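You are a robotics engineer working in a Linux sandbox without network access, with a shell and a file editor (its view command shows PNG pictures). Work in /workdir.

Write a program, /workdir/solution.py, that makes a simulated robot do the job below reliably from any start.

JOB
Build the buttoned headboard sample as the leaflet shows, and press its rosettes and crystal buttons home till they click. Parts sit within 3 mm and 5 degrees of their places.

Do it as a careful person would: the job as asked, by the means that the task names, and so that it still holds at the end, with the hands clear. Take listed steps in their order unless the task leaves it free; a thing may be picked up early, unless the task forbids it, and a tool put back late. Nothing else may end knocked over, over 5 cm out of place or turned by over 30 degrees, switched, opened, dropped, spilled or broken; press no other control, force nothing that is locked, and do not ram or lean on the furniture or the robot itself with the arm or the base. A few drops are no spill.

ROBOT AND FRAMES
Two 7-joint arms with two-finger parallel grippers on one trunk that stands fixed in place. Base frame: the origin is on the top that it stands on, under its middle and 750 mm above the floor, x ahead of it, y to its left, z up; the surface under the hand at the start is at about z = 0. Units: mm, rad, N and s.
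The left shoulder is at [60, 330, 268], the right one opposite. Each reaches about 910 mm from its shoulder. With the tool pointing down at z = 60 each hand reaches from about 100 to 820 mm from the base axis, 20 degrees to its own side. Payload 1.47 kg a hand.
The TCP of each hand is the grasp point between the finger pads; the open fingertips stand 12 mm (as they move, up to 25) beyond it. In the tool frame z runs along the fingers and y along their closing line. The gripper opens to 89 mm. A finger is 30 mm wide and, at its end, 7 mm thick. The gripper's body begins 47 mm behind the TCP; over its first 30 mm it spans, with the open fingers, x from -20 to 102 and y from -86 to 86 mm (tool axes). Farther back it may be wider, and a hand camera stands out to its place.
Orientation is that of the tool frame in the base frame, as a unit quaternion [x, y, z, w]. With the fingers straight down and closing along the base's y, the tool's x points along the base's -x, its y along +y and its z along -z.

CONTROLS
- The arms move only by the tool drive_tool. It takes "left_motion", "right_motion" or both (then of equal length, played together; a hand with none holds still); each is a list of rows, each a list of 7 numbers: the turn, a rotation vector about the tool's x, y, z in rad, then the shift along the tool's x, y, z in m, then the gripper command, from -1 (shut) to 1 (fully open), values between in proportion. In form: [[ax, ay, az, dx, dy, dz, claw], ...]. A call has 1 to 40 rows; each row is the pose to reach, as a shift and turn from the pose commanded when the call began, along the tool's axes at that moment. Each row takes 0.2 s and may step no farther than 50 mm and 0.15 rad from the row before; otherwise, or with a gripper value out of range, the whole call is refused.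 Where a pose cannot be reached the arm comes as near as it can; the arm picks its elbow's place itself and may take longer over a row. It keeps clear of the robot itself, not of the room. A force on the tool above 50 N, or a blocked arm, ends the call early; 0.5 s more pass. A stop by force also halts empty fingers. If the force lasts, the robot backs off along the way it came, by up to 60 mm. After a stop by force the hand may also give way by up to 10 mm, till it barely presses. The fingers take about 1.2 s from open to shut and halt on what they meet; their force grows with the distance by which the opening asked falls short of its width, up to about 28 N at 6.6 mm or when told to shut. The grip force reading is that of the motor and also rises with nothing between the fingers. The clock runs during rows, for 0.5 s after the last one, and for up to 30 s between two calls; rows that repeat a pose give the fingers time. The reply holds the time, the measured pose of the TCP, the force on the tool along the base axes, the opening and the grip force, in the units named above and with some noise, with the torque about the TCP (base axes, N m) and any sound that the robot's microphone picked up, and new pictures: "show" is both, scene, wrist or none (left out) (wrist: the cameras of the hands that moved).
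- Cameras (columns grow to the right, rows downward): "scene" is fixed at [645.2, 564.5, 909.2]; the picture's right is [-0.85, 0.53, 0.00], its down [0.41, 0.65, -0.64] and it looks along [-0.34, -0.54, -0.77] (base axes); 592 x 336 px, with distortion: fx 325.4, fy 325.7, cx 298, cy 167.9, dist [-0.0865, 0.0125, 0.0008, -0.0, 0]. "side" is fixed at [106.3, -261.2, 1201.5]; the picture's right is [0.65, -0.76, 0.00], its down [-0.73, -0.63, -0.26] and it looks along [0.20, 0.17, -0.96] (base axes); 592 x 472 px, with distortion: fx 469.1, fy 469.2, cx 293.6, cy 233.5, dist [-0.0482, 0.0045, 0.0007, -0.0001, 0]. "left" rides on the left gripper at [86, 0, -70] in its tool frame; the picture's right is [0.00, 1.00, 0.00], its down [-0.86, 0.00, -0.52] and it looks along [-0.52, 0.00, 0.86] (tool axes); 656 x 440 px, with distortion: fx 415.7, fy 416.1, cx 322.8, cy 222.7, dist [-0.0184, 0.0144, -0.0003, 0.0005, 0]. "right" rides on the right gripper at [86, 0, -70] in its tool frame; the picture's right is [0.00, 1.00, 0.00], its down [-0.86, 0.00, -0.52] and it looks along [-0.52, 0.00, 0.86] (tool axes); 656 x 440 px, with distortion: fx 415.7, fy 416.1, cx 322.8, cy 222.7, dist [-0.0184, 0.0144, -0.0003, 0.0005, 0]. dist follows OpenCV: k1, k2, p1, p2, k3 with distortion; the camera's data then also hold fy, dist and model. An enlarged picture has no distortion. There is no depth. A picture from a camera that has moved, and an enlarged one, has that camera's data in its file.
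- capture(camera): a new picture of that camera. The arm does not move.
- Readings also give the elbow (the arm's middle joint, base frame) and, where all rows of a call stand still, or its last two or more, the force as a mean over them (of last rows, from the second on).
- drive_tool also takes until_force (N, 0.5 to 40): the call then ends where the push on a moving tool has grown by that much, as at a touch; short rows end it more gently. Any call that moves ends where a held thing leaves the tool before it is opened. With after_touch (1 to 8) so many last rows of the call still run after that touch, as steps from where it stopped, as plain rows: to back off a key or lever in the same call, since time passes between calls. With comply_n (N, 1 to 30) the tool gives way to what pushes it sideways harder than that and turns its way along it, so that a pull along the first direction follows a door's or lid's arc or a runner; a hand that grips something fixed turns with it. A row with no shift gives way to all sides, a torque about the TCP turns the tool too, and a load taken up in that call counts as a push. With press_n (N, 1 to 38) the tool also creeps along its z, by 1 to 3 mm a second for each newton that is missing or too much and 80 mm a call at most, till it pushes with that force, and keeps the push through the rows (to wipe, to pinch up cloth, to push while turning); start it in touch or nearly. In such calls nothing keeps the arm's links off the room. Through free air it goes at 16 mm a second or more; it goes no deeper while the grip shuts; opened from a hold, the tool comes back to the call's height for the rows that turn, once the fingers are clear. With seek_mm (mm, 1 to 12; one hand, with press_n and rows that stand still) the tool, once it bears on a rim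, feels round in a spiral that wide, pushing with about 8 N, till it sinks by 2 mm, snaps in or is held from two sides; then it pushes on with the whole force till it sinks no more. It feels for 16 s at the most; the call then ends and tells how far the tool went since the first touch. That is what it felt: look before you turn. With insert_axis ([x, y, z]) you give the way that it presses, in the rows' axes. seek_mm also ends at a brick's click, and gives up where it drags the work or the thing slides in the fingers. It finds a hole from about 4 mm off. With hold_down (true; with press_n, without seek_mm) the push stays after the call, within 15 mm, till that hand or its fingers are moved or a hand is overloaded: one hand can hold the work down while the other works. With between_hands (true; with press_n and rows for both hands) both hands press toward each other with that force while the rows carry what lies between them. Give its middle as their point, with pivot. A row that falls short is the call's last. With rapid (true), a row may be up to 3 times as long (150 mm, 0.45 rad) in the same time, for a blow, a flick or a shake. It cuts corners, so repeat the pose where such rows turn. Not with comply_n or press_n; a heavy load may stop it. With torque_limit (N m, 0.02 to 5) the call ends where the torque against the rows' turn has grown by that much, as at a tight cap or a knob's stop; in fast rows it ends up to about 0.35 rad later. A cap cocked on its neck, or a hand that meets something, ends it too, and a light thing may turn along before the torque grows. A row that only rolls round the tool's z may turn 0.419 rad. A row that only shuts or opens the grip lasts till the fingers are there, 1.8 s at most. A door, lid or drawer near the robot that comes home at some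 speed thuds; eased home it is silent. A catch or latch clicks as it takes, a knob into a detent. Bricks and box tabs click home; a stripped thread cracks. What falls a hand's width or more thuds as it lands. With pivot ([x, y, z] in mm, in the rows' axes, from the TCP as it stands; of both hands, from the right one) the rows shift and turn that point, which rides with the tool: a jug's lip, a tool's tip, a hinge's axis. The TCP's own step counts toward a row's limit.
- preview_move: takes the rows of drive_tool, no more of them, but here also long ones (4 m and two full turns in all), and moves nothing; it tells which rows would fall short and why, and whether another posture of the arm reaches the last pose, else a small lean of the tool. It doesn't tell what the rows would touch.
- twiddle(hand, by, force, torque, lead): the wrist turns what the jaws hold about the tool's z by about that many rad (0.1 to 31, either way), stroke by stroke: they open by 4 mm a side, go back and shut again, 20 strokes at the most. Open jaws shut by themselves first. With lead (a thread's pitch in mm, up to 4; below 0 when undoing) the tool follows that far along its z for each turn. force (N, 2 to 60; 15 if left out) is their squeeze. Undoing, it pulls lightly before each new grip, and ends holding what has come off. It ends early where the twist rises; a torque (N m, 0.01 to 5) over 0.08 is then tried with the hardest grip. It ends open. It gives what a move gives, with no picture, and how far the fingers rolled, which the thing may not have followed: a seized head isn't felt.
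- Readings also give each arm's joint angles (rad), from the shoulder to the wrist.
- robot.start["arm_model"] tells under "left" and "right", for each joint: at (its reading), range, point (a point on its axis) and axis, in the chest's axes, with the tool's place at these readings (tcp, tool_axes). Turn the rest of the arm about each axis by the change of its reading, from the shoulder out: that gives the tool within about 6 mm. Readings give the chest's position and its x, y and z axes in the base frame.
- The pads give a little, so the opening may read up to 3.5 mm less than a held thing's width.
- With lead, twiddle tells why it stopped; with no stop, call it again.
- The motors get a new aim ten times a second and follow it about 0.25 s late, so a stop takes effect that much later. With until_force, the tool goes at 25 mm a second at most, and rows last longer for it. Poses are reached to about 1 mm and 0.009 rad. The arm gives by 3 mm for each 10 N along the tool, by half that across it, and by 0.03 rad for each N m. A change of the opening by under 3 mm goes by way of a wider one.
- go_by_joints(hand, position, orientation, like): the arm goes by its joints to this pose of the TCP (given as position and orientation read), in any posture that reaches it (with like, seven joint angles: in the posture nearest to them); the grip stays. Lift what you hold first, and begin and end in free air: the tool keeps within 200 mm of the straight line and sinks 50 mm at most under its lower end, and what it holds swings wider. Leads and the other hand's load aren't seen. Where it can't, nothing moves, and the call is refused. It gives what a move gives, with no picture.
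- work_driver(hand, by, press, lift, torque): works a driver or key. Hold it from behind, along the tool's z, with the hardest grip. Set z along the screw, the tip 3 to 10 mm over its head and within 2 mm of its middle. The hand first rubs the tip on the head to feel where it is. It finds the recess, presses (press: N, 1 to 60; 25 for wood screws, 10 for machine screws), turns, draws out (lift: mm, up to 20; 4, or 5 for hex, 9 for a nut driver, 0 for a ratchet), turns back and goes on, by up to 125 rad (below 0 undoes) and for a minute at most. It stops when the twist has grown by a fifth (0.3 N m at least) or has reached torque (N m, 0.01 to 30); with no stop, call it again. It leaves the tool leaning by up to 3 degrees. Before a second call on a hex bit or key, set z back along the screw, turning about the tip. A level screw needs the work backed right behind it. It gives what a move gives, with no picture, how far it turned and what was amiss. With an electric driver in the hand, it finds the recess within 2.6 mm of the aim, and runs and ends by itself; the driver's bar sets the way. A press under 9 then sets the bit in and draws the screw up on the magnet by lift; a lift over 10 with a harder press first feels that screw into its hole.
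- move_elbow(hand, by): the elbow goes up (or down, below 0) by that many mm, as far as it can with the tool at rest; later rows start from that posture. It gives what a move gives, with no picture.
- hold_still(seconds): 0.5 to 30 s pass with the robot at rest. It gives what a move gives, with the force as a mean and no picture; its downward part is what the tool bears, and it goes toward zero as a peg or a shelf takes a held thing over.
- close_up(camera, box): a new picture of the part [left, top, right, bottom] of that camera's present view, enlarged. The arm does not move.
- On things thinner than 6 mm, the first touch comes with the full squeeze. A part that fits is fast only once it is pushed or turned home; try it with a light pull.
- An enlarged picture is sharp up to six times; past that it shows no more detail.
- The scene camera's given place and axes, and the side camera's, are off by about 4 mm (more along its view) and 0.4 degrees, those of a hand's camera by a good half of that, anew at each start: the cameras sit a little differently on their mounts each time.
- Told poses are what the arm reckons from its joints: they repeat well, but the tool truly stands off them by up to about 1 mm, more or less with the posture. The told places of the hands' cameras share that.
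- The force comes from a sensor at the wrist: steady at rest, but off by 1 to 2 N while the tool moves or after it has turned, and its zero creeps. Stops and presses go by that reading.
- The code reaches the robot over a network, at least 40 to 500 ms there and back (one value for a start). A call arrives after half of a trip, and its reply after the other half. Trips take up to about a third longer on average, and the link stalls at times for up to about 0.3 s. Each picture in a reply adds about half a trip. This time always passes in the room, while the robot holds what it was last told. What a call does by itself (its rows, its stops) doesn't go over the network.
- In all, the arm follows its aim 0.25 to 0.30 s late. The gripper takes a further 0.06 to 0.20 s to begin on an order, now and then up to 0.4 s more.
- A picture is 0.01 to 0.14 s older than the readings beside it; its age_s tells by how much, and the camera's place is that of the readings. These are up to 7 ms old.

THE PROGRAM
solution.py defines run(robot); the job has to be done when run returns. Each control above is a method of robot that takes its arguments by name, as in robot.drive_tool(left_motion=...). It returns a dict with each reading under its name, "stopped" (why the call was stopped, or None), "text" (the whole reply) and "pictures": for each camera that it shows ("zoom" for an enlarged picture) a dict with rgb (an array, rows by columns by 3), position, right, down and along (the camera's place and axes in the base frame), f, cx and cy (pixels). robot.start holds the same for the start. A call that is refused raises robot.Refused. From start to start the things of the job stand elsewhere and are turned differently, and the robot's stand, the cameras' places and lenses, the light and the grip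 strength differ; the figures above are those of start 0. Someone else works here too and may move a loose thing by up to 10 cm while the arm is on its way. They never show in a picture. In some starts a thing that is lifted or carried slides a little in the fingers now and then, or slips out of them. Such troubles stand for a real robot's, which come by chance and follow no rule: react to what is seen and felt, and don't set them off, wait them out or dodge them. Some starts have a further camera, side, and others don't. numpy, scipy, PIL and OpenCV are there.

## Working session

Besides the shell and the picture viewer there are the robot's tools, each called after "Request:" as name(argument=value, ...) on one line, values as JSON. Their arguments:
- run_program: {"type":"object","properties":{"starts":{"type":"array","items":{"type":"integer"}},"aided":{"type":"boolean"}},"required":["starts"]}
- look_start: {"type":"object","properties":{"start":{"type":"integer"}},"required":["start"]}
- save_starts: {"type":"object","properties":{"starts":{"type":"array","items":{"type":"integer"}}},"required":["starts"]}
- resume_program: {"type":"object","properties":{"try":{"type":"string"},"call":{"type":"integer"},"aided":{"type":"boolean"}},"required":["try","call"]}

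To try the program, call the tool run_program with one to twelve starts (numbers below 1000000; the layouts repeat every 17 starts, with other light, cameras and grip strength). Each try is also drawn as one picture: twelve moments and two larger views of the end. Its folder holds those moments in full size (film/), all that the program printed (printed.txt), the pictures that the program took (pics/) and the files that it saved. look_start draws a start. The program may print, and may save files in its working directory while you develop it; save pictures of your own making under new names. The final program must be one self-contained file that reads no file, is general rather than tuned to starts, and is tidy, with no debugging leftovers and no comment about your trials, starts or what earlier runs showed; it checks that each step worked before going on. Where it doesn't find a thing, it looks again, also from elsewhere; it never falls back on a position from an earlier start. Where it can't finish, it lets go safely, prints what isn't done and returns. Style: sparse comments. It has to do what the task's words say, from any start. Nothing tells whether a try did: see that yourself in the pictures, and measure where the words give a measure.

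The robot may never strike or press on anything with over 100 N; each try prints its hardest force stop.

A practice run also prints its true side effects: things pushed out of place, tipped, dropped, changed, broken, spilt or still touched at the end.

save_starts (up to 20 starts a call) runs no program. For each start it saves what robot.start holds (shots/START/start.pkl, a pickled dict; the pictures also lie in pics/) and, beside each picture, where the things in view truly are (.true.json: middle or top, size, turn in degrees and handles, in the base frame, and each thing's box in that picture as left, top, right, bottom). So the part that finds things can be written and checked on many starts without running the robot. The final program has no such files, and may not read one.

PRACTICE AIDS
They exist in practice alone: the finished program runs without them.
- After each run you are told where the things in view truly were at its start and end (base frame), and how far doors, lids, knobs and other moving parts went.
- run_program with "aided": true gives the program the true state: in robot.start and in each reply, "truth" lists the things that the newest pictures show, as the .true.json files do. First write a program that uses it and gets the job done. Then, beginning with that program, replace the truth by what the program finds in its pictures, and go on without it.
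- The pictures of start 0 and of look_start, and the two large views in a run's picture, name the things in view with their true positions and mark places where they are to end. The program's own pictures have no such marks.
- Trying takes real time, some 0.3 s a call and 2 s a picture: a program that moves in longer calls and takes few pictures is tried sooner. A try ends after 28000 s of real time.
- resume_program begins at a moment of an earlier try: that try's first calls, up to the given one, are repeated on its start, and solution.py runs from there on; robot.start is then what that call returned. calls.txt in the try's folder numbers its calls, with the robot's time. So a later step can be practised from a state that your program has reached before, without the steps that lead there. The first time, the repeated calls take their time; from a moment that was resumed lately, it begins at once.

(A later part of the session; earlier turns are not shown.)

Request:
run_program(starts=[3,21,24,25,28,29], aided=true)

```text
start 3: the program ran to its end; ended at 247 s after 104 calls; force stops 0; side effects: none; picture: runs/024_start3/film.png
truly, at the start (base frame, mm): plywood backboard middle [390.0, 145.0, 24.0], turned -88.0 degrees; short stile middle [399.0, -83.0, 9.0], turned 0.0 degrees; long rail middle [348.0, -336.0, 9.0], turned 13.0 degrees; short stile middle [404.0, -136.0, 9.0], turned 180.0 degrees; long rail middle [341.0, -215.0, 9.0], turned -176.0 degrees; pink velvet pad middle [320.0, 400.0, 13.0], turned 1.0 degrees; teal velvet pad middle [46.0, 472.0, 13.0], turned -177.0 degrees; teal velvet pad middle [403.0, 422.0, 13.0], turned 5.0 degrees; pink velvet pad middle [571.0, 518.0, 13.0], turned 170.0 degrees; corner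 rosette middle [223.0, 364.0, 9.0], turned 43.0 degrees; corner rosette middle [482.0, 511.0, 9.0], turned 37.0 degrees; corner rosette middle [483.0, 370.0, 9.0], turned 127.0 degrees; corner rosette middle [244.0, 511.0, 9.0], turned -2.0 degrees; crystal stud button middle [160.0, 393.0, 25.0], turned -52.0 degrees; crystal stud button middle [148.0, 176.0, 25.0], turned 40.0 degrees; crystal stud button middle [230.0, 196.0, 31.0], turned 90.0 degrees
truly, at the end (base frame, mm): plywood backboard middle [390.0, 145.0, 24.0], turned -88.0 degrees; short stile middle [399.0, -83.0, 9.0], turned 0.0 degrees; long rail middle [311.0, -354.0, 9.0], turned 34.0 degrees; short stile middle [572.0, -337.0, 9.0], turned -121.0 degrees; long rail middle [341.0, -215.0, 9.0], turned -176.0 degrees; pink velvet pad middle [320.0, 400.0, 13.0], turned 1.0 degrees; teal velvet pad middle [46.0, 472.0, 13.0], turned -177.0 degrees; teal velvet pad middle [403.0, 422.0, 13.0], turned 5.0 degrees; pink velvet pad middle [571.0, 518.0, 13.0], turned 170.0 degrees; corner rosette middle [223.0, 364.0, 9.0], turned 43.0 degrees; corner rosette middle [482.0, 511.0, 9.0], turned 37.0 degrees; corner rosette middle [483.0, 370.0, 9.0], turned 127.0 degrees; corner rosette middle [244.0, 511.0, 9.0], turned -2.0 degrees; crystal stud button middle [160.0, 393.0, 25.0], turned -52.0 degrees; crystal stud button middle [148.0, 176.0, 25.0], turned 40.0 degrees; crystal stud button middle [230.0, 196.0, 31.0], turned 90.0 degrees

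start 21: the program ran to its end; ended at 2896 s after 1305 calls; force stops 0; side effects: none; picture: runs/024_start21/film.png
truly, at the start (base frame, mm): plywood backboard middle [454.0, 7.0, 24.0], turned -95.0 degrees; short stile middle [441.0, -196.0, 9.0], turned -6.0 degrees; long rail middle [431.0, -330.0, 9.0], turned -178.0 degrees; short stile middle [466.0, -263.0, 9.0], turned -2.0 degrees; long rail middle [452.0, -389.0, 9.0], turned 2.0 degrees; pink velvet pad middle [364.0, 305.0, 13.0], turned -6.0 degrees; teal velvet pad middle [187.0, 209.0, 13.0], turned -12.0 degrees; teal velvet pad middle [509.0, 263.0, 13.0], turned 175.0 degrees; pink velvet pad middle [656.0, 305.0, 13.0], turned 174.0 degrees; corner rosette middle [446.0, 456.0, 9.0], turned -20.0 degrees; corner rosette middle [555.0, 424.0, 9.0], turned -35.0 degrees; corner rosette middle [278.0, 272.0, 9.0], turned 20.0 degrees; corner rosette middle [317.0, 529.0, 9.0], turned -75.0 degrees; crystal stud button middle [288.0, 141.0, 31.0], turned 89.0 degrees; crystal stud button middle [172.0, -91.0, 25.0], turned -177.0 degrees; crystal stud button middle [215.0, -140.0, 25.0], turned 4.0 degrees
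truly, at the end (base frame, mm): plywood backboard middle [454.0, 7.0, 24.0], turned -95.0 degrees; short stile middle [442.0, -121.0, 27.0], turned -5.0 degrees; long rail middle [355.0, 17.0, 27.0], turned -95.0 degrees; short stile middle [467.0, 136.0, 27.0], turned -5.0 degrees; long rail middle [553.0, -2.0, 27.0], turned 85.0 degrees; pink velvet pad middle [463.0, 91.0, 31.0], turned -96.0 degrees; teal velvet pad middle [451.0, -20.0, 31.0], turned -95.0 degrees; teal velvet pad middle [456.0, 36.0, 31.0], turned 85.0 degrees; pink velvet pad middle [446.0, -77.0, 31.0], turned -95.0 degrees; corner rosette middle [343.0, -112.0, 45.0], turned 167.0 degrees; corner rosette middle [540.0, -130.0, 45.0], turned 85.0 degrees; corner rosette middle [367.0, 145.0, 45.0], turned -106.0 degrees; corner rosette middle [565.0, 127.0, 45.0], turned -50.0 degrees; crystal stud button middle [424.0, 95.0, 31.0], turned 55.0 degrees; crystal stud button middle [408.0, -73.0, 31.0], turned -179.0 degrees; crystal stud button middle [489.0, -24.0, 31.0], turned -32.0 degrees

start 24: the program ran to its end; ended at 1402 s after 582 calls; force stops 0; side effects: none; picture: runs/024_start24/film.png
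truly, at the start (base frame, mm): plywood backboard middle [450.0, 282.0, 24.0], turned -90.0 degrees; short stile middle [456.0, 81.0, 9.0], turned 9.0 degrees; long rail middle [408.0, -83.0, 9.0], turned -1.0 degrees; short stile middle [480.0, 5.0, 9.0], turned -1.0 degrees; long rail middle [420.0, -134.0, 9.0], turned 0.0 degrees; pink velvet pad middle [420.0, 548.0, 13.0], turned -8.0 degrees; teal velvet pad middle [283.0, 520.0, 13.0], turned 2.0 degrees; teal velvet pad middle [242.0, 722.0, 13.0], turned 102.0 degrees; pink velvet pad middle [646.0, 624.0, 13.0], turned -46.0 degrees; corner rosette middle [178.0, 411.0, 9.0], turned -39.0 degrees; corner rosette middle [479.0, 807.0, 9.0], turned 57.0 degrees; corner rosette middle [419.0, 679.0, 9.0], turned 134.0 degrees; corner rosette middle [504.0, 720.0, 9.0], turned 173.0 degrees; crystal stud button middle [254.0, 400.0, 25.0], turned -79.0 degrees; crystal stud button middle [164.0, 224.0, 25.0], turned 72.0 degrees; crystal stud button middle [189.0, 155.0, 25.0], turned 145.0 degrees
truly, at the end (base frame, mm): plywood backboard middle [449.0, 280.0, 24.0], turned -90.0 degrees; short stile middle [448.0, 151.0, 27.0], turned 0.0 degrees; long rail middle [350.0, 280.0, 27.0], turned 90.0 degrees; short stile middle [449.0, 410.0, 27.0], turned 180.0 degrees; long rail middle [549.0, 280.0, 27.0], turned 90.0 degrees; pink velvet pad middle [420.0, 548.0, 13.0], turned -8.0 degrees; teal velvet pad middle [283.0, 520.0, 13.0], turned 2.0 degrees; teal velvet pad middle [242.0, 722.0, 13.0], turned 102.0 degrees; pink velvet pad middle [646.0, 624.0, 13.0], turned -46.0 degrees; corner rosette middle [516.0, -4.0, 9.0], turned 118.0 degrees; corner rosette middle [548.0, 151.0, 45.0], turned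 -153.0 degrees; corner rosette middle [351.0, 409.0, 45.0], turned 102.0 degrees; corner rosette middle [549.0, 409.0, 45.0], turned -158.0 degrees; crystal stud button middle [254.0, 400.0, 25.0], turned -79.0 degrees; crystal stud button middle [164.0, 224.0, 25.0], turned 72.0 degrees; crystal stud button middle [189.0, 155.0, 25.0], turned 145.0 degrees

start 25: the program ran to its end; ended at 2806 s after 1263 calls; force stops 0; side effects: none; picture: runs/024_start25/film.png
truly, at the start (base frame, mm): plywood backboard middle [442.0, -106.0, 24.0], turned -91.0 degrees; short stile middle [471.0, -297.0, 9.0], turned -5.0 degrees; long rail middle [612.0, -432.0, 9.0], turned -9.0 degrees; short stile middle [445.0, -358.0, 9.0], turned 0.0 degrees; long rail middle [407.0, -567.0, 9.0], turned 171.0 degrees; pink velvet pad middle [354.0, 145.0, 13.0], turned -2.0 degrees; teal velvet pad middle [280.0, 175.0, 13.0], turned 0.0 degrees; teal velvet pad middle [475.0, 177.0, 13.0], turned 3.0 degrees; pink velvet pad middle [731.0, 286.0, 13.0], turned 158.0 degrees; corner rosette middle [91.0, 161.0, 9.0], turned 94.0 degrees; corner rosette middle [370.0, 374.0, 9.0], turned -106.0 degrees; corner rosette middle [182.0, 194.0, 9.0], turned 110.0 degrees; corner rosette middle [197.0, 369.0, 9.0], turned 58.0 degrees; crystal stud button middle [163.0, -33.0, 25.0], turned -145.0 degrees; crystal stud button middle [577.0, 127.0, 25.0], turned -129.0 degrees; crystal stud button middle [172.0, -109.0, 25.0], turned 52.0 degrees
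truly, at the end (base frame, mm): plywood backboard middle [442.0, -106.0, 24.0], turned -91.0 degrees; short stile middle [445.0, 24.0, 27.0], turned -1.0 degrees; long rail middle [541.0, -108.0, 27.0], turned 89.0 degrees; short stile middle [439.0, -235.0, 27.0], turned -1.0 degrees; long rail middle [342.0, -103.0, 27.0], turned -91.0 degrees; pink velvet pad middle [439.0, -191.0, 31.0], turned 89.0 degrees; teal velvet pad middle [441.0, -135.0, 31.0], turned 89.0 degrees; teal velvet pad middle [442.0, -78.0, 31.0], turned 89.0 degrees; pink velvet pad middle [444.0, -22.0, 31.0], turned 89.0 degrees; corner rosette middle [340.0, -232.0, 45.0], turned 123.0 degrees; corner rosette middle [346.0, 26.0, 45.0], turned 66.0 degrees; corner rosette middle [538.0, -237.0, 45.0], turned 19.0 degrees; corner rosette middle [544.0, 21.0, 45.0], turned -55.0 degrees; crystal stud button middle [404.0, -77.0, 31.0], turned 150.0 degrees; crystal stud button middle [482.0, -22.0, 31.0], turned -99.0 degrees; crystal stud button middle [480.0, -78.0, 31.0], turned 7.0 degrees

start 28: the program ran to its end; ended at 1273 s after 569 calls; force stops 0; side effects: none; picture: runs/024_start28/film.png
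truly, at the start (base frame, mm): plywood backboard middle [448.0, 198.0, 24.0], turned -92.0 degrees; short stile middle [459.0, -20.0, 9.0], turned 6.0 degrees; long rail middle [500.0, -98.0, 9.0], turned 4.0 degrees; short stile middle [146.0, 4.0, 9.0], turned 66.0 degrees; long rail middle [339.0, -220.0, 9.0], turned 180.0 degrees; pink velvet pad middle [198.0, 458.0, 13.0], turned 88.0 degrees; teal velvet pad middle [243.0, 644.0, 13.0], turned -35.0 degrees; teal velvet pad middle [454.0, 475.0, 13.0], turned 0.0 degrees; pink velvet pad middle [648.0, 510.0, 13.0], turned -107.0 degrees; corner rosette middle [613.0, 619.0, 9.0], turned -24.0 degrees; corner rosette middle [508.0, 637.0, 9.0], turned -65.0 degrees; corner rosette middle [350.0, 456.0, 9.0], turned -2.0 degrees; corner rosette middle [372.0, 643.0, 9.0], turned 97.0 degrees; crystal stud button middle [330.0, 505.0, 25.0], turned 21.0 degrees; crystal stud button middle [202.0, 207.0, 25.0], turned 171.0 degrees; crystal stud button middle [153.0, 226.0, 25.0], turned 82.0 degrees
truly, at the end (base frame, mm): plywood backboard middle [448.0, 198.0, 24.0], turned -92.0 degrees; short stile middle [445.0, 69.0, 27.0], turned -2.0 degrees; long rail middle [548.0, 196.0, 27.0], turned 88.0 degrees; short stile middle [452.0, 328.0, 27.0], turned 178.0 degrees; long rail middle [349.0, 202.0, 27.0], turned -92.0 degrees; pink velvet pad middle [447.0, 113.0, 31.0], turned 88.0 degrees; teal velvet pad middle [449.0, 170.0, 31.0], turned -92.0 degrees; teal velvet pad middle [450.0, 227.0, 31.0], turned -92.0 degrees; pink velvet pad middle [451.0, 283.0, 31.0], turned 88.0 degrees; corner rosette middle [543.0, 66.0, 45.0], turned 123.0 degrees; corner rosette middle [551.0, 324.0, 45.0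], turned -35.0 degrees; corner rosette middle [346.0, 72.0, 45.0], turned -155.0 degrees; corner rosette middle [353.0, 330.0, 45.0], turned -43.0 degrees; crystal stud button middle [330.0, 505.0, 25.0], turned 21.0 degrees; crystal stud button middle [202.0, 207.0, 25.0], turned 171.0 degrees; crystal stud button middle [153.0, 226.0, 25.0], turned 82.0 degrees

start 29: the program ran to its end; ended at 2727 s after 1203 calls; force stops 0; side effects: none; picture: runs/024_start29/film.png
truly, at the start (base frame, mm): plywood backboard middle [465.0, -6.0, 24.0], turned -85.0 degrees; short stile middle [435.0, -194.0, 9.0], turned 1.0 degrees; long rail middle [415.0, -324.0, 9.0], turned -2.0 degrees; short stile middle [312.0, -262.0, 9.0], turned 2.0 degrees; long rail middle [414.0, -442.0, 9.0], turned -170.0 degrees; pink velvet pad middle [365.0, 257.0, 13.0], turned 5.0 degrees; teal velvet pad middle [280.0, 275.0, 13.0], turned 0.0 degrees; teal velvet pad middle [457.0, 248.0, 13.0], turned -3.0 degrees; pink velvet pad middle [541.0, 275.0, 13.0], turned 0.0 degrees; corner rosette middle [739.0, 268.0, 9.0], turned 83.0 degrees; corner rosette middle [660.0, 402.0, 9.0], turned -103.0 degrees; corner rosette middle [178.0, 361.0, 9.0], turned 86.0 degrees; corner rosette middle [560.0, 459.0, 9.0], turned 54.0 degrees; crystal stud button middle [131.0, 206.0, 25.0], turned 159.0 degrees; crystal stud button middle [313.0, 100.0, 15.0], turned 8.0 degrees; crystal stud button middle [217.0, 42.0, 25.0], turned 20.0 degrees
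truly, at the end (base frame, mm): plywood backboard middle [465.0, -7.0, 24.0], turned -84.0 degrees; short stile middle [451.0, 121.0, 27.0], turned 6.0 degrees; long rail middle [366.0, -18.0, 27.0], turned 96.0 degrees; short stile middle [479.0, -136.0, 27.0], turned 6.0 degrees; long rail middle [564.0, 3.0, 27.0], turned -84.0 degrees; pink velvet pad middle [458.0, 77.0, 31.0], turned 95.0 degrees; teal velvet pad middle [469.0, -35.0, 31.0], turned 96.0 degrees; teal velvet pad middle [462.0, 21.0, 31.0], turned -84.0 degrees; pink velvet pad middle [474.0, -92.0, 31.0], turned 96.0 degrees; corner rosette middle [577.0, -125.0, 45.0], turned -154.0 degrees; corner rosette middle [550.0, 132.0, 45.0], turned -67.0 degrees; corner rosette middle [353.0, 111.0, 45.0], turned -34.0 degrees; corner rosette middle [380.0, -146.0, 45.0], turned -91.0 degrees; crystal stud button middle [494.0, 81.0, 31.0], turned 16.0 degrees; crystal stud button middle [500.0, 25.0, 31.0], turned 7.0 degrees; crystal stud button middle [425.0, 17.0, 31.0], turned 84.0 degrees
```

```bash
cd /workdir; cat dev/brief.sh; for s in 21 24 25 28 29; do echo "=== $s"; grep -E 'FORCED|SETBACK|study|sweep|swept|meeting|taken|set down|Stopped|seated|built|cpu|^[a-z ]+: ' runs/024_start$s/trace.txt | cut -c1-170 | head -48; done
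```

```text
#!/bin/bash
# brief.sh RUNPREFIX : the unusual lines of each try
for d in $(ls -dv /workdir/runs/$1_start*); do echo "== $(basename $d)"
grep -E -v '^\[[0-9]+\] +(found .*True|survey|calibrated|board \[|locate.*True|at grasp|in hand|track|inspect|pick|via|HEARD snap|SETBACK|insert .*False|press .*snap|step |bed |follow|fingers|round|long)' $d/trace.txt | cut -c1-${2:-190} | head -${3:-24}; done
=== 21
stile: the stile slipped out
[121] SETBACK
[149] study stile [275.5  59.8   9. ] 0.40 -> [280.6  50.9  10. ] lean 0.21 low -6.5 score 0.43 True 4
[157] study stile [275.5 -66.2   9. ] 0.31 -> [279.8 -16.7  12. ] lean 2.99 low -1.9 score 0.27 True 4
[165] study stile [278.5  14.8  27. ] 0.30 -> [279.5  26.8  12.6] lean 0.16 low -0.3 score 0.54 True 4
[173] study stile [469.5 127.8  58.7] 0.00 -> [418.6 133.7  26.2] lean 1.18 low -34.9 score 0.03 True 4
[227] study stile [ 488.  -224.1    9. ] 0.73 -> [ 486.8 -223.9   15.9] lean 1.57 low -0.3 score 0.86 True 4
[240] meeting right [349.6 -12.3 265. ] [ 0.   0.7 -0.7] [ 0.6 -0.4  0.   2.6  1.   0.8 -0.1] [ 0.3 -0.4  0.   2.3  0.9  1.1 -0.1] cost -1.4
[247] taken 32.0 [-0.2 -0.4  0.8] [ 0.6  0.3 -0.2]
[253] set down stile [ 462.9 -226.3   35.5] lean 0.06 slant 0.01
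[286] study stile [ 460.9 -225.3    9. ] 0.97 -> [ 460.6 -226.3    8.9] lean 0.02 low -0.7 score 0.82 True 4
rail: the rail isn't as it was
[329] SETBACK
[360] study rail [ 375.4 -314.3    9. ] 0.95 -> [ 374.  -315.     9.1] lean 0.02 low -0.3 score 0.80 True 4
[437] FORCED DROP rosette [554.7 424.6 160. ] f 0.00
rosette: the rosette slipped out
[439] SETBACK
[457] study rosette [551.7 430.    9. ] 0.92 -> [549.2 429.5   9.3] lean 3.14 low 0.3 score 0.80 True 4
[471] set down rosette [247.9 364.6  48.9] lean 1.55 slant 0.54
[501] study rosette [250.9 367.6   9. ] 0.88 -> [249.9 365.5  14. ] lean 1.49 low -0.7 score 0.61 True 4
[515] set down rosette [ 439.8 -226.6   46.6] lean 0.40 slant 0.51
[539] study rosette [ 436.8 -223.6    9. ] 0.99 -> [ 434.7 -223.9    9.2] lean 0.00 low 0.2 score 0.75 True 4
[581] FORCED DROP rosette [564.6 144.4 160.9] f 0.96
rosette: the rosette slipped out
[583] SETBACK
[601] study rosette [603.  222.6   9. ] 0.87 -> [605.3 221.4  14.1] lean 1.47 low -0.7 score 0.58 True 4
[615] FORCED DROP rosette [367.  146.3 160.1] f 1.00
rosette: the rosette slipped out
[617] SETBACK
[637] study rosette [364.  148.2  45. ] 0.90 -> [365.1 147.2  51.4] lean 0.30 low 38.7 score 0.72 True 4
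[715] set down pink pad [ 393.  -275.3   42.8] lean 0.01 slant 0.00
[743] study pink pad [ 391.5 -276.8   12.5] 0.97 -> [ 391.9 -276.    13. ] lean 0.01 low 0.1 score 0.83 True 4
[758] set down rosette [463.6 439.1  49.8] lean 0.43 slant 1.10
[781] study rosette [466.6 442.1   9. ] 1.00 -> [466.5 442.8   9.6] lean 0.00 low 0.6 score 0.77 True 4
[868] FORCED DROP teal pad [508.1 264.7 160.7] f 0.00
teal pad: the teal pad slipped out
[870] SETBACK
[898] study teal pad [506.7 262.6  12.5] 0.99 -> [508.  264.2  13.1] lean 0.01 low 0.1 score 0.81 True 4
[1017] FORCED DROP button [275.8 -41.3 180.4] f 0.47
button: the button slipped out
[1019] SETBACK
[1040] study button [ 211.9 -110.8   10.2] 0.68 -> [ 214.  -111.1   15.5] lean 1.22 low -0.9 score 0.59 True 4
[1111] FORCED DROP button [488.8 -24.3 160.1] f 1.00
button: the button slipped out
[1113] SETBACK
[1133] study button [484.9 -31.3  52.2] 0.93 -> [485.7 -29.4  56.2] lean 0.24 low 16.4 score 0.77 True 4
button: the button isn't home
[1204] SETBACK
=== 24
[296] FORCED DROP rosette [343.4 276.4 167.2] f 0.74
rosette: the rosette slipped out
[298] SETBACK
[325] study rosette [159.4 329.3   9. ] 0.94 -> [160.7 328.7  13.9] lean 1.47 low -0.9 score 0.56 True 4
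rosette: the arm can't get down to the rosette
[331] SETBACK
rosette: no free way
[333] SETBACK
rosette: the fingers missed the rosette
[346] SETBACK
[378] study rosette [158.  329.1   9. ] 0.92 -> [160.5 328.5  13.2] lean 1.48 low -1.4 score 0.58 True 4
rosette: no free way
[380] SETBACK
rosette: the arm can't get down to the rosette
[385] SETBACK
rosette: no free way
[387] SETBACK
rosette: the fingers missed the rosette
[400] SETBACK
[431] study rosette [158.  328.9   9. ] 0.93 -> [160.7 328.4  13.4] lean 1.47 low -1.4 score 0.50 True 4
rosette: no free way
[433] SETBACK
rosette: the arm can't get down to the rosette
[438] SETBACK
rosette: no free way
[440] SETBACK
rosette: the arm can't get down to the rosette
[444] SETBACK
rosette: no free way
[446] SETBACK
rosette: the fingers missed the rosette
[456] SETBACK
[487] study rosette [158.  328.9   9. ] 0.91 -> [160.9 328.9  13.9] lean 1.46 low -0.9 score 0.48 True 4
rosette: no free way
[489] SETBACK
rosette: the arm can't get down to the rosette
[494] SETBACK
rosette: no free way
[496] SETBACK
[509] set down rosette [520.   -2.4  47.3] lean 0.44 slant 0.65
[534] study rosette [517.   -5.4   9. ] 1.00 -> [515.8  -3.8   8.6] lean 0.01 low -0.5 score 0.59 True 4
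Stopped: a rosette can't be seated.
Not seated: 1 x rosette, 2 x pink pad, 2 x teal pad, 8 x button
cpu 167
=== 25
[89] FORCED DROP stile [ 446.6 -331.   160.4] f 0.22
stile: the stile slipped out
[91] SETBACK
[119] study stile [ 449.1 -340.7    9. ] 0.95 -> [ 450.2 -340.     9.5] lean 0.00 low 0.2 score 0.75 True 4
[164] FORCED DROP stile [ 483.1 -240.6  162.3] f 0.19
stile: the stile slipped out
[166] SETBACK
[194] study stile [ 487.9 -217.1   45. ] 0.71 -> [ 483.6 -219.7   48.7] lean 0.34 low 18.1 score 0.64 True 4
rail: the rail isn't as it was
[286] SETBACK
[311] study rail [ 459.2 -596.2    9. ] 0.96 -> [ 460.1 -596.9    8.7] lean 0.06 low -1.7 score 0.62 True 4
[359] FORCED DROP rosette [370.1 372.2 159.8] f 0.00
rosette: the rosette slipped out
[361] SETBACK
[379] study rosette [415.1 420.4   9. ] 0.90 -> [413.8 419.7  14. ] lean 1.48 low -0.8 score 0.58 True 4
rosette: no free way
[380] SETBACK
[393] set down rosette [424.2 350.9  47.8] lean 0.43 slant 0.80
[416] study rosette [427.2 350.9   9. ] 0.95 -> [426.7 348.4  10. ] lean 0.01 low 0.9 score 0.71 True 4
rosette: no free way
[448] SETBACK
[526] FORCED DROP rosette [531.2  40.2 159.4] f 1.00
rosette: the rosette slipped out
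[528] SETBACK
[548] study rosette [588.6  28.1   9. ] 0.98 -> [591.4  27.8  10.3] lean 2.82 low 1.1 score 0.69 True 4
[561] set down rosette [ 299.2 -389.3   39.5] lean 3.13 slant 0.29
[584] study rosette [ 302.2 -389.3    9. ] 0.97 -> [ 298.6 -388.5    9.5] lean 3.13 low 0.5 score 0.70 True 4
[599] set down rosette [ 300.4 -388.5   49.7] lean 1.55 slant 0.56
[622] study rosette [ 303.4 -388.5    9. ] 0.94 -> [ 303.  -387.2   14. ] lean 1.49 low -0.7 score 0.51 True 4
[636] set down rosette [ 448.5 -339.5   47.3] lean 0.35 slant 0.65
[659] study rosette [ 448.5 -345.5    9. ] 1.00 -> [ 449.5 -345.4    9.8] lean 0.01 low 0.7 score 0.68 True 4
[844] FORCED DROP button [ 353.3 -180.7  159.4] f 0.56
button: the button slipped out
[846] SETBACK
[866] study button [ 399.1 -133.7   40.2] 0.63 -> [ 402.5 -131.6   47.2] lean 2.77 low 36.7 score 0.66 True 4
[880] set down button [225.  128.8  51.5] lean 1.40 slant 0.70
[905] study button [218.  127.8  10.2] 0.77 -> [218.3 129.2  15.6] lean 1.24 low -0.3 score 0.51 True 4
button: no free way
[967] SETBACK
[1013] FORCED DROP button [ 446.7 -358.7  159.6] f 0.40
button: the button slipped out
[1015] SETBACK
[1033] study button [ 462.  -427.5   10.2] 0.59 -> [ 466.7 -427.8   10.1] lean 3.13 low 0.7 score 0.53 True 4
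[1049] set down button [224.4 129.2  53. ] lean 1.40 slant 0.99
[1075] study button [217.4 137.2  10.2] 0.79 -> [215.9 135.8  16.2] lean 1.23 low -0.1 score 0.54 True 4
button: the arm can't get down to the button
[1211] SETBACK
button: the arm can't get down to the button
=== 28
[206] FORCED DROP rail [ 351.1 -199.9  166. ] f 0.05
rail: the rail slipped out
[208] SETBACK
[236] study rail [ 352.4 -198.9    9. ] 0.95 -> [ 350.3 -198.2    8.6] lean 0.01 low -0.7 score 0.81 True 4
rosette: the rosette isn't as it was
[282] SETBACK
[301] study rosette [295.2 594.3   9. ] 1.00 -> [295.3 593.4   9.4] lean 0.00 low 0.4 score 0.74 True 4
[542] FORCED DROP teal pad [449.1 168.9 159.8] f 1.00
teal pad: the teal pad slipped out
[544] SETBACK
[568] study teal pad [447.1 170.9  30.5] 0.90 -> [447.8 168.2  24. ] lean 3.14 low 11.1 score 0.80 True 4
Stopped: no hand gets at a teal pad.
Not seated: 1 x teal pad, 8 x button
cpu 65
=== 29
[85] study button [320.   88.3  10.2] 0.68 -> [315.   85.6  15. ] lean 1.54 low -0.0 score 0.60 True 4
[101] FORCED DROP stile [429.3 -88.3 210. ] f 0.52
stile: the stile slipped out
[103] SETBACK
[129] study stile [429.6 -79.5  27. ] 0.75 -> [431.6 -81.   27.1] lean 0.01 low 17.5 score 0.64 True 4
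[169] FORCED DROP stile [ 438.2 -187.5  162.1] f 0.02
stile: the stile slipped out
[171] SETBACK
[199] study stile [ 436.6 -185.9    9. ] 0.91 -> [ 436.8 -184.1    8.8] lean 0.01 low -0.6 score 0.63 True 4
[360] FORCED DROP rail [ 414.7 -441.   160. ] f 0.00
rail: the rail slipped out
[362] SETBACK
[386] study rail [ 415.4 -442.4    9. ] 0.97 -> [ 413.7 -441.2    8.9] lean 0.02 low -0.5 score 0.71 True 4
[544] FORCED DROP rosette [296.4 298.6 156.6] f 0.42
rosette: the rosette slipped out
[546] SETBACK
[564] study rosette [322.7 287.7   9. ] 0.79 -> [324.1 286.8  14. ] lean 2.26 low 0.3 score 0.63 True 4
[577] FORCED DROP teal pad [ 380.8 -281.7  166.2] f 0.95
rosette: the teal pad slipped out
[579] SETBACK
[601] study teal pad [ 364.  -303.4   12.5] 0.96 -> [ 364.  -305.1   13.4] lean 0.00 low 0.9 score 0.81 True 4
[615] set down pink pad [435.4 473.5  43.1] lean 0.01 slant 0.00
[640] study pink pad [436.9 472.   12.5] 0.98 -> [435.9 472.8  13.1] lean 0.03 low -0.2 score 0.73 True 4
[654] set down rosette [342.9 301.4  43.8] lean 1.55 slant 0.40
[677] study rosette [339.9 286.4   9. ] 0.89 -> [342.5 284.1   8.9] lean 3.13 low -0.1 score 0.74 True 4
[691] set down rosette [341.3 298.9  48.6] lean 1.54 slant 0.55
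[714] study rosette [344.3 298.9   9. ] 0.87 -> [342.5 296.8  13.8] lean 1.56 low -0.3 score 0.56 True 4
[728] set down rosette [342.2 224.5  48.4] lean 0.40 slant 0.79
[751] study rosette [345.2 215.5   9. ] 1.00 -> [345.1 216.7   9.2] lean 0.01 low 0.2 score 0.70 True 4
[998] FORCED DROP button [249.9   9.7 167. ] f 0.27
button: the button slipped out
[1000] SETBACK
[1021] study button [255.4  17.   40.2] 0.91 -> [259.6  16.7  37.1] lean 0.41 low -1.0 score 0.67 True 4
[1148] sweep left [315.   85.6  15. ] [318.   57.6  42.2] [  0. 120.   0.]
[1152] swept [318.1 178.   41.6] None
[1171] study button [314.1 202.   10.2] 0.76 -> [314.9 201.7  14.9] lean 1.24 low -1.0 score 0.53 True 4
The headboard is built.
cpu 296
```

```bash
cd /workdir; for s in 21 25; do echo "=== $s"; tail -22 runs/024_start$s/trace.txt | cut -c1-170; done; echo; sed -n '/^\[325\] study/,/^\[347\]/p' runs/024_start24/trace.txt | cut -c1-260; echo; sed -n '/^\[12[01]\]/,/^\[2[0-2][0-9]\] study stile \[ 488/p' runs/024_start21/trace.txt | cut -c1-230
```

```text
=== 21
[1263] via [385.3   4.7 300. ]
[1264] refused [385.3   4.5 299.8] [ 0.7 -0.1  0.1  1.9  0.   1.3 -0. ] [ 158.5 -208.   160. ] [ 1.1  0.3  0.3  1.8 -0.1  1.  -2.7]
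button: no free way
[1264] SETBACK
[1264] pick right button [ 158.5 -208.    40.2] cost 2.6 tilt 0.30 lean 0.00 30.0 46.0 [ 0.8 -0.8  0.   2.8  0.1  1.4  0.2]
[1268]    follow [-0.5  1.2 -0.1] turn 0.006 match 0.244 share 0.63 n 377
[1268] locate button [ 158.  -206.8   40.2] moved [-0.5  1.2 -0.1] score 0.24 alike 1.00 True
[1271]    follow [0.6 0.3 0.1] turn 0.020 match 0.212 share 0.64 n 412
[1271] locate button [ 158.6 -206.5   40.2] moved [0.6 0.3 0.1] score 0.21 alike 0.96 True
[1272] at grasp [ 0.7 -0.2 -0.2]
[1278]    follow [ 0.2 -0.1 -0.2] turn 0.026 match 0.209 share 0.65 n 335
[1278] in hand button (array([0.2, 0.2, 0.2]), array([0., 0., 0.]))
[1278] track [ 0.  -0.1 -0.5] [ 2.1  6.1 -1.6] share 0.71 n 1559
[1286]       step 3.9 [499.8  35. ] [-0.4 -0.4  2.8]
[1287]       step 3.1 [500.4  35. ] [0.9 1.2 2. ]
[1288]       step 2.2 [500.9  35.3] [0.8 0.9 2.9]
[1289]       step 0.2 [501.1  35.7] [1.  1.1 1.1]
[1289] insert button off [1.2 0.9] height 8.9 release 8.7 False
[1296] HEARD snap
[1296] press height -0.1 True ['snap']
The headboard is built.
cpu 299
=== 25
[1218] pick right button [ 200.1 -337.    40.2] cost 5.3 tilt 0.00 lean 0.00 30.0 46.0 [-0.8 -0.6  0.5  2.7 -2.8 -1.   0.5]
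[1219] refused [ 385.8 -602.9  330.3] [-0.8 -0.2  0.1  1.9  0.   1.4 -0.9] [ 210.1 -337.5  166. ] [-0.8 -0.6  0.5  2.7 -2.8 -1.   0.5]
[1219] via [ 328.7 -598.7  300. ]
[1220] refused [ 329.1 -598.2  300.5] [-0.8 -0.3  0.   2.2  0.   1.3  0. ] [ 210.1 -337.5  166. ] [-0.8 -0.6  0.5  2.7 -2.8 -1.   0.5]
button: no free way
[1220] SETBACK
[1220] pick right button [ 200.1 -337.    40.2] cost 6.2 tilt 0.00 lean 0.00 30.0 46.0 [-0.8 -0.6  0.5  2.7 -2.8 -1.  -1.4]
[1222]    follow [-0.2 -0.1 -0.1] turn 0.021 match 0.223 share 0.55 n 360
[1222] locate button [ 199.9 -337.1   40.1] moved [-0.2 -0.1 -0.1] score 0.22 alike 0.99 True
[1225]    follow [-0.2 -0.  -0.1] turn 0.009 match 0.201 share 0.51 n 409
[1225] locate button [ 199.7 -337.1   40. ] moved [-0.2 -0.  -0.1] score 0.20 alike 0.99 True
[1226] at grasp [-0.  -0.3 -0.2]
[1229] refused [ 209.4 -337.3  165.8] [-0.8 -0.6  0.4  2.7 -2.8 -1.  -1.3] [ 477.4 -190.6  160. ] [ 0.8  0.5 -0.6  1.6 -2.8 -1.1 -0.7]
[1229] via [ 358.5 -278.   240. ]
[1233]    follow [ 0.4 -0.4  0. ] turn 0.007 match 0.191 share 0.57 n 345
[1233] in hand button (array([-0. , -0.6, -0. ]), array([ 0.,  0., -0.]))
[1233] track [ 0.4 -0.3 -0.1] [-1.1 -1.4 -2.5] share 0.59 n 1659
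[1238] insert button off [0. 0.] height 3.0 release 3.1 False
[1245] HEARD snap
[1245] press height 0.2 True ['snap']
The headboard is built.
cpu 327

[325] study rosette [159.4 329.3   9. ] 0.94 -> [160.7 328.7  13.9] lean 1.47 low -0.9 score 0.56 True 4
[326] pick left rosette [160.7 328.7  13.9] cost 4.1 tilt 0.42 lean 1.47 28 44 [-0.4 -0.9  0.4  2.9  0.2  1.6 -0.2]
[330] locate rosette [160.7 329.   13.9] moved [-0.   0.3  0. ] score 0.71 alike 1.00 True
[331] preview left hand would fall short: row 5, 6 (row 5: the arm would meet the robot's body; short by 15.0 mm and 0.0 rad; another posture of the arm reaches the last pose)
rosette: the arm can't get down to the rosette
[331] SETBACK
[331] pick right rosette [160.7 329.   13.9] cost 8.0 tilt 0.27 lean 1.47 28 44 [1.2 0.9 0.1 0.9 0.1 1.5 1.2]
[332] refused [ 385.6 -603.4  330.5] [-0.8 -0.2  0.1  1.9  0.   1.4 -0.9] [177.4 330.7 160. ] [1.2 0.9 0.1 0.9 0.1 1.5 1.2]
[332] via [ 593.6 -127.9  320. ]
[333] refused [ 593.6 -127.4  320.2] [0.3 0.4 0.  1.3 0.1 1.5 0.2] [177.4 330.7 160. ] [1.2 0.9 0.1 0.9 0.1 1.5 1.2]
rosette: no free way
[333] SETBACK
[333] pick left rosette [160.7 329.   13.9] cost 4.0 tilt 0.42 lean 1.47 28 44 [-0.4 -0.9  0.4  2.9  0.2  1.6 -0.2]
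[336] locate rosette [161.  329.   13.9] moved [ 0.3 -0.   0. ] score 0.73 alike 1.00 True
[339] locate rosette [160.8 329.1  13.9] moved [-0.2  0.1  0. ] score 0.74 alike 1.00 True
[344] at grasp [-11.4   0.1 -26.4]
rosette: the fingers missed the rosette
[346] SETBACK
[348] via [360. 330. 300.]
[361] survey 5
[361] board again [0.2 0.2 0. ] share 0.72
[361] suspects rosette [(array([155. , 329.1,   9. ]), 0.98)]
[361] refused [178.6 114.7 300.4] [ 1.1 -0.1  0.2  1.9  0.   1.3  2.6] [235.  329.1 139. ] [ 1.3  0.9 -0.   1.   0.   1.3  1.3]
[361] via [214.5 237.4 240. ]
[361] refused [178.6 114.7 300.4] [ 1.1 -0.1  0.2  1.9  0.   1.3  2.6] [214.5 237.4 240. ] [ 1.3  0.4 -0.   1.5  0.   1.3  1.9]
[361] via [214.5 237.4 320. ]
[362] refused [214.4 237.9 320.2] [1.3 0.4 0.  1.2 0.  1.5 2. ] [235.  329.1 139. ] [ 1.3  0.9 -0.   1.   0.   1.3  1.3]
[362] refused [214.4 237.9 320.2] [1.3 0.4 0.  1.2 0.  1.5 2. ] [224.3 289.1 139. ] [ 1.3  0.7 -0.   1.4  0.   1.1  1.8]
[362] via [222.  270.9 240. ]
[362] refused [214.4 237.9 320.2] [1.3 0.4 0.  1.2 0.  1.5 2. ] [222.  270.9 240. ] [ 1.3  0.5 -0.   1.3  0.   1.3  1.9]
[362] via [222.  270.9 320. ]
[362] refused [214.4 237.9 320.2] [1.3 0.4 0.  1.2 0.  1.5 2. ] [222.  270.9 320. ] [ 1.3  0.6 -0.   1.   0.   1.6  1.9]
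[362] via [312.  270.9 240. ]
[363] refused [311.9 271.3 240. ] [ 1.1  0.7  0.1  1.  -0.   1.4  1.8] [224.3 289.1 139. ] [ 1.3  0.7 -0.   1.4  0.   1.1  1.8]
[363] refused [311.9 271.3 240. ] [ 1.1  0.7  0.1  1.  -0.   1.4  1.8] [195.  259.9 139. ] [ 1.3  0.5  0.   1.6 -0.   1.   2.4]
[363] via [253.4 275.8 240. ]
[364] refused [253.3 275.9 240.2] [ 1.2  0.6  0.1  1.2 -0.   1.4  2.1] [195.  259.9 139. ] [ 1.3  0.5  0.   1.6 -0.   1.   2.4]
[378]    round [160.5 328.5  13.2] lean 80 match 0.246 share 0.64
[378]    round [155.6 328.4  13.6] lean 86 match 0.198 share 0.46
[378]    round [161.  328.8  14.2] lean 71 match 0.220 share 0.45
[378] study rosette [158.  329.1   9. ] 0.92 -> [160.5 328.5  13.2] lean 1.48 low -1.4 score 0.58 True 4
[379] pick right rosette [160.5 328.5  13.2] cost 7.7 tilt 0.28 lean 1.48 28 44 [1.2 0.9 0.1 0.9 0.2 1.4 1.2]
[379] via [235.8 280.9 240. ]
[379] refused [155.2 198.9 217.7] [ 1.9  0.3 -0.6  1.8  0.2  1.1  2.9] [235.8 280.9 240. ] [ 1.2  0.7  0.1  1.  -0.   1.5  2. ]
[379] via [179.1 114.3 300. ]
[380] refused [178.8 113.9 300.3] [ 1.3 -0.1  0.   1.9  0.   1.3  2.1] [177.7 330.1 160. ] [1.2 0.9 0.1 0.9 0.2 1.4 1.2]
rosette: no free way
[380] SETBACK
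[380] pick left rosette [160.5 328.5  13.2] cost 4.1 tilt 0.43 lean 1.48 28 44 [-0.5 -0.9  0.4  2.9  0.3  1.6 -0.3]
[384] locate rosette [160.3 328.8  13.2] moved [-0.2  0.3  0. ] score 0.76 alike 1.00 True
[385] preview left hand would fall short: row 5, 6 (row 5: the arm would meet the robot's body; short by 14.0 mm and 0.0 rad; another posture of the arm reaches the last pose)
rosette: the arm can't get down to the rosette
[385] SETBACK
[385] pick right rosette [160.3 328.8  13.2] cost 8.0 tilt 0.28 lean 1.48 28 44 [1.2 0.9 0.1 0.9 0.2 1.5 1.2]
[386] refused [ 385.2 -603.1  329.7] [-0.8 -0.2  0.1  1.9  0.   1.4 -0.9] [177.5 330.4 160. ] [1.2 0.9 0.1 0.9 0.2 1.5 1.2]
[386] via [ 593.2 -128.5  320. ]
[387] refused [ 592.6 -129.2  319.9] [0.3 0.4 0.  1.3 0.1 1.5 0.2] [177.5 330.4 160. ] [1.2 0.9 0.1 0.9 0.2 1.5 1.2]
rosette: no free way
[387] SETBACK
[387] pick left rosette [160.3 328.8  13.2] cost 4.1 tilt 0.43 lean 1.48 28 44 [-0.5 -0.9  0.4  2.9  0.3  1.6 -0.3]
[390] locate rosette [160.5 328.7  13.2] moved [ 0.2 -0.   0. ] score 0.72 alike 1.00 True
[393] locate rosette [159.7 328.9  13.2] moved [-0.8  0.2  0. ] score 0.74 alike 1.00 True
[398] at grasp [-11.3  -0.4 -28.5]
rosette: the fingers missed the rosette
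[400] SETBACK
[414] survey 5
[414] board again [-0.1  0.1  0. ] share 0.67
[414] suspects rosette [(array([155. , 328.9,   9. ]), 0.98)]
[414] refused [178.4 114.2 299.8] [ 1.2 -0.1  0.1  1.9  0.   1.3  2.6] [235.  328.9 139. ] [ 1.3  0.9 -0.   1.   0.   1.3  1.3]
[414] via [213.  237.4 240. ]
[414] refused [178.4 114.2 299.8] [ 1.2 -0.1  0.1  1.9  0.   1.3  2.6] [213.  237.4 240. ] [ 1.3  0.4 -0.1  1.5  0.   1.3  1.9]
[414] via [303.  237.4 240. ]
[415] refused [303.4 237.6 240.1] [ 1.1  0.5  0.1  1.3 -0.   1.3  1.8] [235.  328.9 139. ] [ 1.3  0.9 -0.   1.   0.   1.3  1.3]
[415] refused [303.4 237.6 240.1] [ 1.1  0.5  0.1  1.3 -0.   1.3  1.8] [224.3 288.9 139. ] [ 1.3  0.7 -0.   1.4  0.   1.1  1.8]
[415] via [265.1 267.2 240. ]
[416] refused [265.8 267.  240.6] [ 1.2  0.6  0.   1.2 -0.   1.4  1.8] [224.3 288.9 139. ] [ 1.3  0.7 -0.   1.4  0.   1.1  1.8]
[416] refused [265.8 267.  240.6] [ 1.2  0.6  0.   1.2 -0.   1.4  1.8] [195.  259.7 139. ] [ 1.3  0.5  0.   1.6 -0.   1.   2.4]
[416] via [231.1 268.7 240. ]
[416] refused [265.8 267.  240.6] [ 1.2  0.6  0.   1.2 -0.   1.4  1.8] [231.1 268.7 240. ] [ 1.3  0.5 -0.   1.3  0.   1.3  2.1]
[416] via [321.1 268.7 240. ]
[417] refused [320.8 268.7 240.2] [ 1.1  0.7  0.   1.  -0.   1.4  2. ] [195.  259.7 139. ] [ 1.3  0.5  0.   1.6 -0.   1.   2.4]
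[431]    round [160.7 328.4  13.4] lean 80 match 0.245 share 0.55
[431]    round [155.4 328.4  13.3] lean 86 match 0.193 share 0.45
[431]    round [161.  329.   14.4] lean 71 match 0.219 share 0.45
[431] study rosette [158.  328.9   9. ] 0.93 -> [160.7 328.4  13.4] lean 1.47 low -1.4 score 0.50 True 4
[432] pick right rosette [160.7 328.4  13.4] cost 7.6 tilt 0.27 lean 1.47 28 44 [1.2 0.9 0.1 0.9 0.2 1.4 1.2]
[432] via [235.5 280.3 240. ]
[432] refused [155.1 198.8 217.7] [ 1.9  0.3 -0.6  1.8  0.2  1.1  2.8] [235.5 280.3 240. ] [ 1.2  0.7  0.1  1.1 -0.   1.5  2. ]
[432] via [179.1 114.3 300. ]
[433] refused [178.9 114.1 299.9] [ 1.2 -0.1  0.1  1.9  0.   1.3  2.1] [177. 330. 160.] [1.2 0.9 0.1 0.9 0.2 1.4 1.2]
rosette: no free way
[433] SETBACK
[433] pick left rosette [160.7 328.4  13.4] cost 4.6 tilt 0.42 lean 1.47 28 44 [-0.6 -0.9  0.5  2.9  0.3  1.6 -0.3]
[437] locate rosette [160.4 328.8  13.4] moved [-0.3  0.4  0. ] score 0.71 alike 1.00 True
[438] preview left hand would fall short: row 4 (row 4: the arm would meet the robot's body; short by 6.0 mm and 0.0 rad; another posture of the arm reaches the last pose)
rosette: the arm can't get down to the rosette
[438] SETBACK
[438] pick right rosette [160.4 328.8  13.4] cost 7.9 tilt 0.27 lean 1.47 28 44 [1.3 0.9 0.1 0.9 0.2 1.4 1.2]
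[439] via [ 592.8 -127.8  240. ]
rosette: no free way
[440] SETBACK
[440] pick left rosette [160.4 328.8  13.4] cost 4.6 tilt 0.42 lean 1.47 28 44 [-0.6 -0.9  0.5  2.9  0.3  1.6 -0.3]
[443] locate rosette [160.7 328.9  13.4] moved [0.2 0.1 0. ] score 0.72 alike 1.00 True
[444] preview left hand would fall short: row 4 (row 4: the arm would meet the robot's body; short by 5.0 mm and 0.0 rad; another posture of the arm reaches the last pose)
rosette: the arm can't get down to the rosette
[444] SETBACK
[444] pick right rosette [160.7 328.9  13.4] cost 7.9 tilt 0.27 lean 1.47 28 44 [1.3 0.9 0.1 0.9 0.2 1.4 1.2]
[445] via [ 593.3 -128.4  320. ]
rosette: no free way
[446] SETBACK
[446] pick left rosette [160.7 328.9  13.4] cost 4.5 tilt 0.42 lean 1.47 28 44 [-0.6 -0.9  0.5  2.9  0.3  1.6 -0.3]
[449] locate rosette [160.8 328.8  13.4] moved [ 0.2 -0.1  0. ] score 0.71 alike 1.00 True
[452] locate rosette [160.1 328.9  13.4] moved [-0.7  0.   0. ] score 0.70 alike 1.00 True
[454] at grasp [ -8.6  -0.3 -21.2]
rosette: the fingers missed the rosette
[456] SETBACK
[470] survey 5
[470] board again [0.2 0.  0. ] share 0.71
[470] suspects rosette [(array([155. , 328.9,   9. ]), 0.98)]
[470] via [214.7 237.4 240. ]
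[470] via [214.7 237.4 320. ]
[471] via [222.  270.9 240. ]
[471] via [222.  270.9 320. ]
[471] via [312.  270.9 240. ]
[472] via [253.3 274.7 240. ]
[487]    round [160.9 328.9  13.9] lean 80 match 0.242 share 0.54
[487]    round [156.6 327.9  13.5] lean 86 match 0.191 share 0.48
[487]    round [161.2 328.   13.9] lean 71 match 0.216 share 0.43
[487] study rosette [158.  328.9   9. ] 0.91 -> [160.9 328.9  13.9] lean 1.46 low -0.9 score 0.48 True 4
[488] pick right rosette [160.9 328.9  13.9] cost 7.6 tilt 0.26 lean 1.46 28 44 [1.3 0.9 0.1 0.9 0.2 1.4 1.2]
[488] via [236.5 280.  240. ]
[488] via [179.1 114.3 300. ]
rosette: no free way
[489] SETBACK
[489] pick left rosette [160.9 328.9  13.9] cost 5.0 tilt 0.41 lean 1.46 28 44 [-0.6 -1.   0.6  2.9  0.3  1.6 -0.4]
[493] locate rosette [160.6 329.   13.9] moved [-0.3  0.   0. ] score 0.68 alike 1.00 True
[494] preview left hand would fall short: row 5 (row 5: the arm would meet the robot's body; short by 9.0 mm and 0.0 rad; another posture of the arm reaches the last pose)
rosette: the arm can't get down to the rosette
[494] SETBACK
[494] pick right rosette [160.6 329.   13.9] cost 7.9 tilt 0.26 lean 1.46 28 44 [1.3 0.9 0.1 0.9 0.2 1.4 1.2]
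[495] via [ 593.  -128.8  240. ]
rosette: no free way
[496] SETBACK
[496] pick left rosette [160.6 329.   13.9] cost 5.0 tilt 0.41 lean 1.46 28 44 [-0.6 -1.   0.6  2.9  0.3  1.6 -0.4]
[499] locate rosette [160.8 329.   13.9] moved [0.2 0.1 0. ] score 0.69 alike 1.00 True
[502] locate rosette [161.  328.9  13.9] moved [ 0.2 -0.1  0. ] score 0.70 alike 1.00 True
[503] at grasp [0.1 0.2 0.2]
[509]    fingers 0.76
[509] in hand rosette (array([ 0.3, -0. , -0.3]), array([ -0. , -40.6,   0. ]))
[509] set down rosette [520.   -2.4  47.3] lean 0.44 slant 0.65
[525] survey 4
[525] board again [-0.5 -0.2  0. ] share 0.74
[525] suspects rosette [(array([514. ,  -5.4,   9. ]), 0.99), (array([493. ,  -2.4,  45. ]), 0.93), (array([523. , 183.6,  27. ]), 0.6), (array([376. , 180.6,  27. ]), 0.4)]
[534]    round [515.8  -3.8   8.6] lean 3 match 0.292 share 0.60
[534]    round [515.9  -3.9   8.3] lean 14 match 0.276 share 0.47
[534]    round [515.9  -3.4   8.6] lean 16 match 0.274 share 0.51
[534] study rosette [517.   -5.4   9. ] 1.00 -> [515.8  -3.8   8.6] lean 0.01 low -0.5 score 0.59 True 4
Stopped: a rosette can't be seated.
Not seated: 1 x rosette, 2 x pink pad, 2 x teal pad, 8 x button
cpu 167

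[121] STOPPED go_by_joints stopped (right hand): the held thing left the tool; the commanded pose is now the measured one
stile: the stile slipped out
[121] SETBACK
[140] survey 8
[140] board again [-0.3 -0.3  0. ] share 0.84
[140] suspects stile [(array([275.5,  59.8,   9. ]), 0.4), (array([275.5, -66.2,   9. ]), 0.31), (array([278.5,  14.8,  27. ]), 0.3), (array([296.5, -66.2,   9. ]), 0.3)]
[149]    long [0.75, 0.56, 0.64, 0.57] [0.27, 0.38, 0.48, 0.27]
[149] study stile [275.5  59.8   9. ] 0.40 -> [280.6  50.9  10. ] lean 0.21 low -6.5 score 0.43 True 4
[157]    long [0.5, 0.44, 0.66, 0.38] [0.19, 0.11, 0.16, 0.24]
[157] study stile [275.5 -66.2   9. ] 0.31 -> [279.8 -16.7  12. ] lean 2.99 low -1.9 score 0.27 True 4
[165]    long [0.92, 0.79, 0.87, 0.74] [0.44, 0.26, 0.23, 0.44]
[165] study stile [278.5  14.8  27. ] 0.30 -> [279.5  26.8  12.6] lean 0.16 low -0.3 score 0.54 True 4
[173]    long [0.24, 0.27, 0.18, 0.27] [0.0, 0.03, 0.02, 0.01]
[173] study stile [469.5 127.8  58.7] 0.00 -> [418.6 133.7  26.2] lean 1.18 low -34.9 score 0.03 True 4
[218] survey 21
[218] board again [-0.2 -0.1  0. ] share 0.80
[218] suspects stile [(array([ 488. , -224.1,    9. ]), 0.73)]
[227]    long [0.43, 0.88, 0.46, 0.67] [1.0, 0.9, 1.0, 0.91]
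[227] study stile [ 488.  -224.1    9. ] 0.73 -> [ 486.8 -223.9   15.9] lean 1.57 low -0.3 score 0.86 True 4
```

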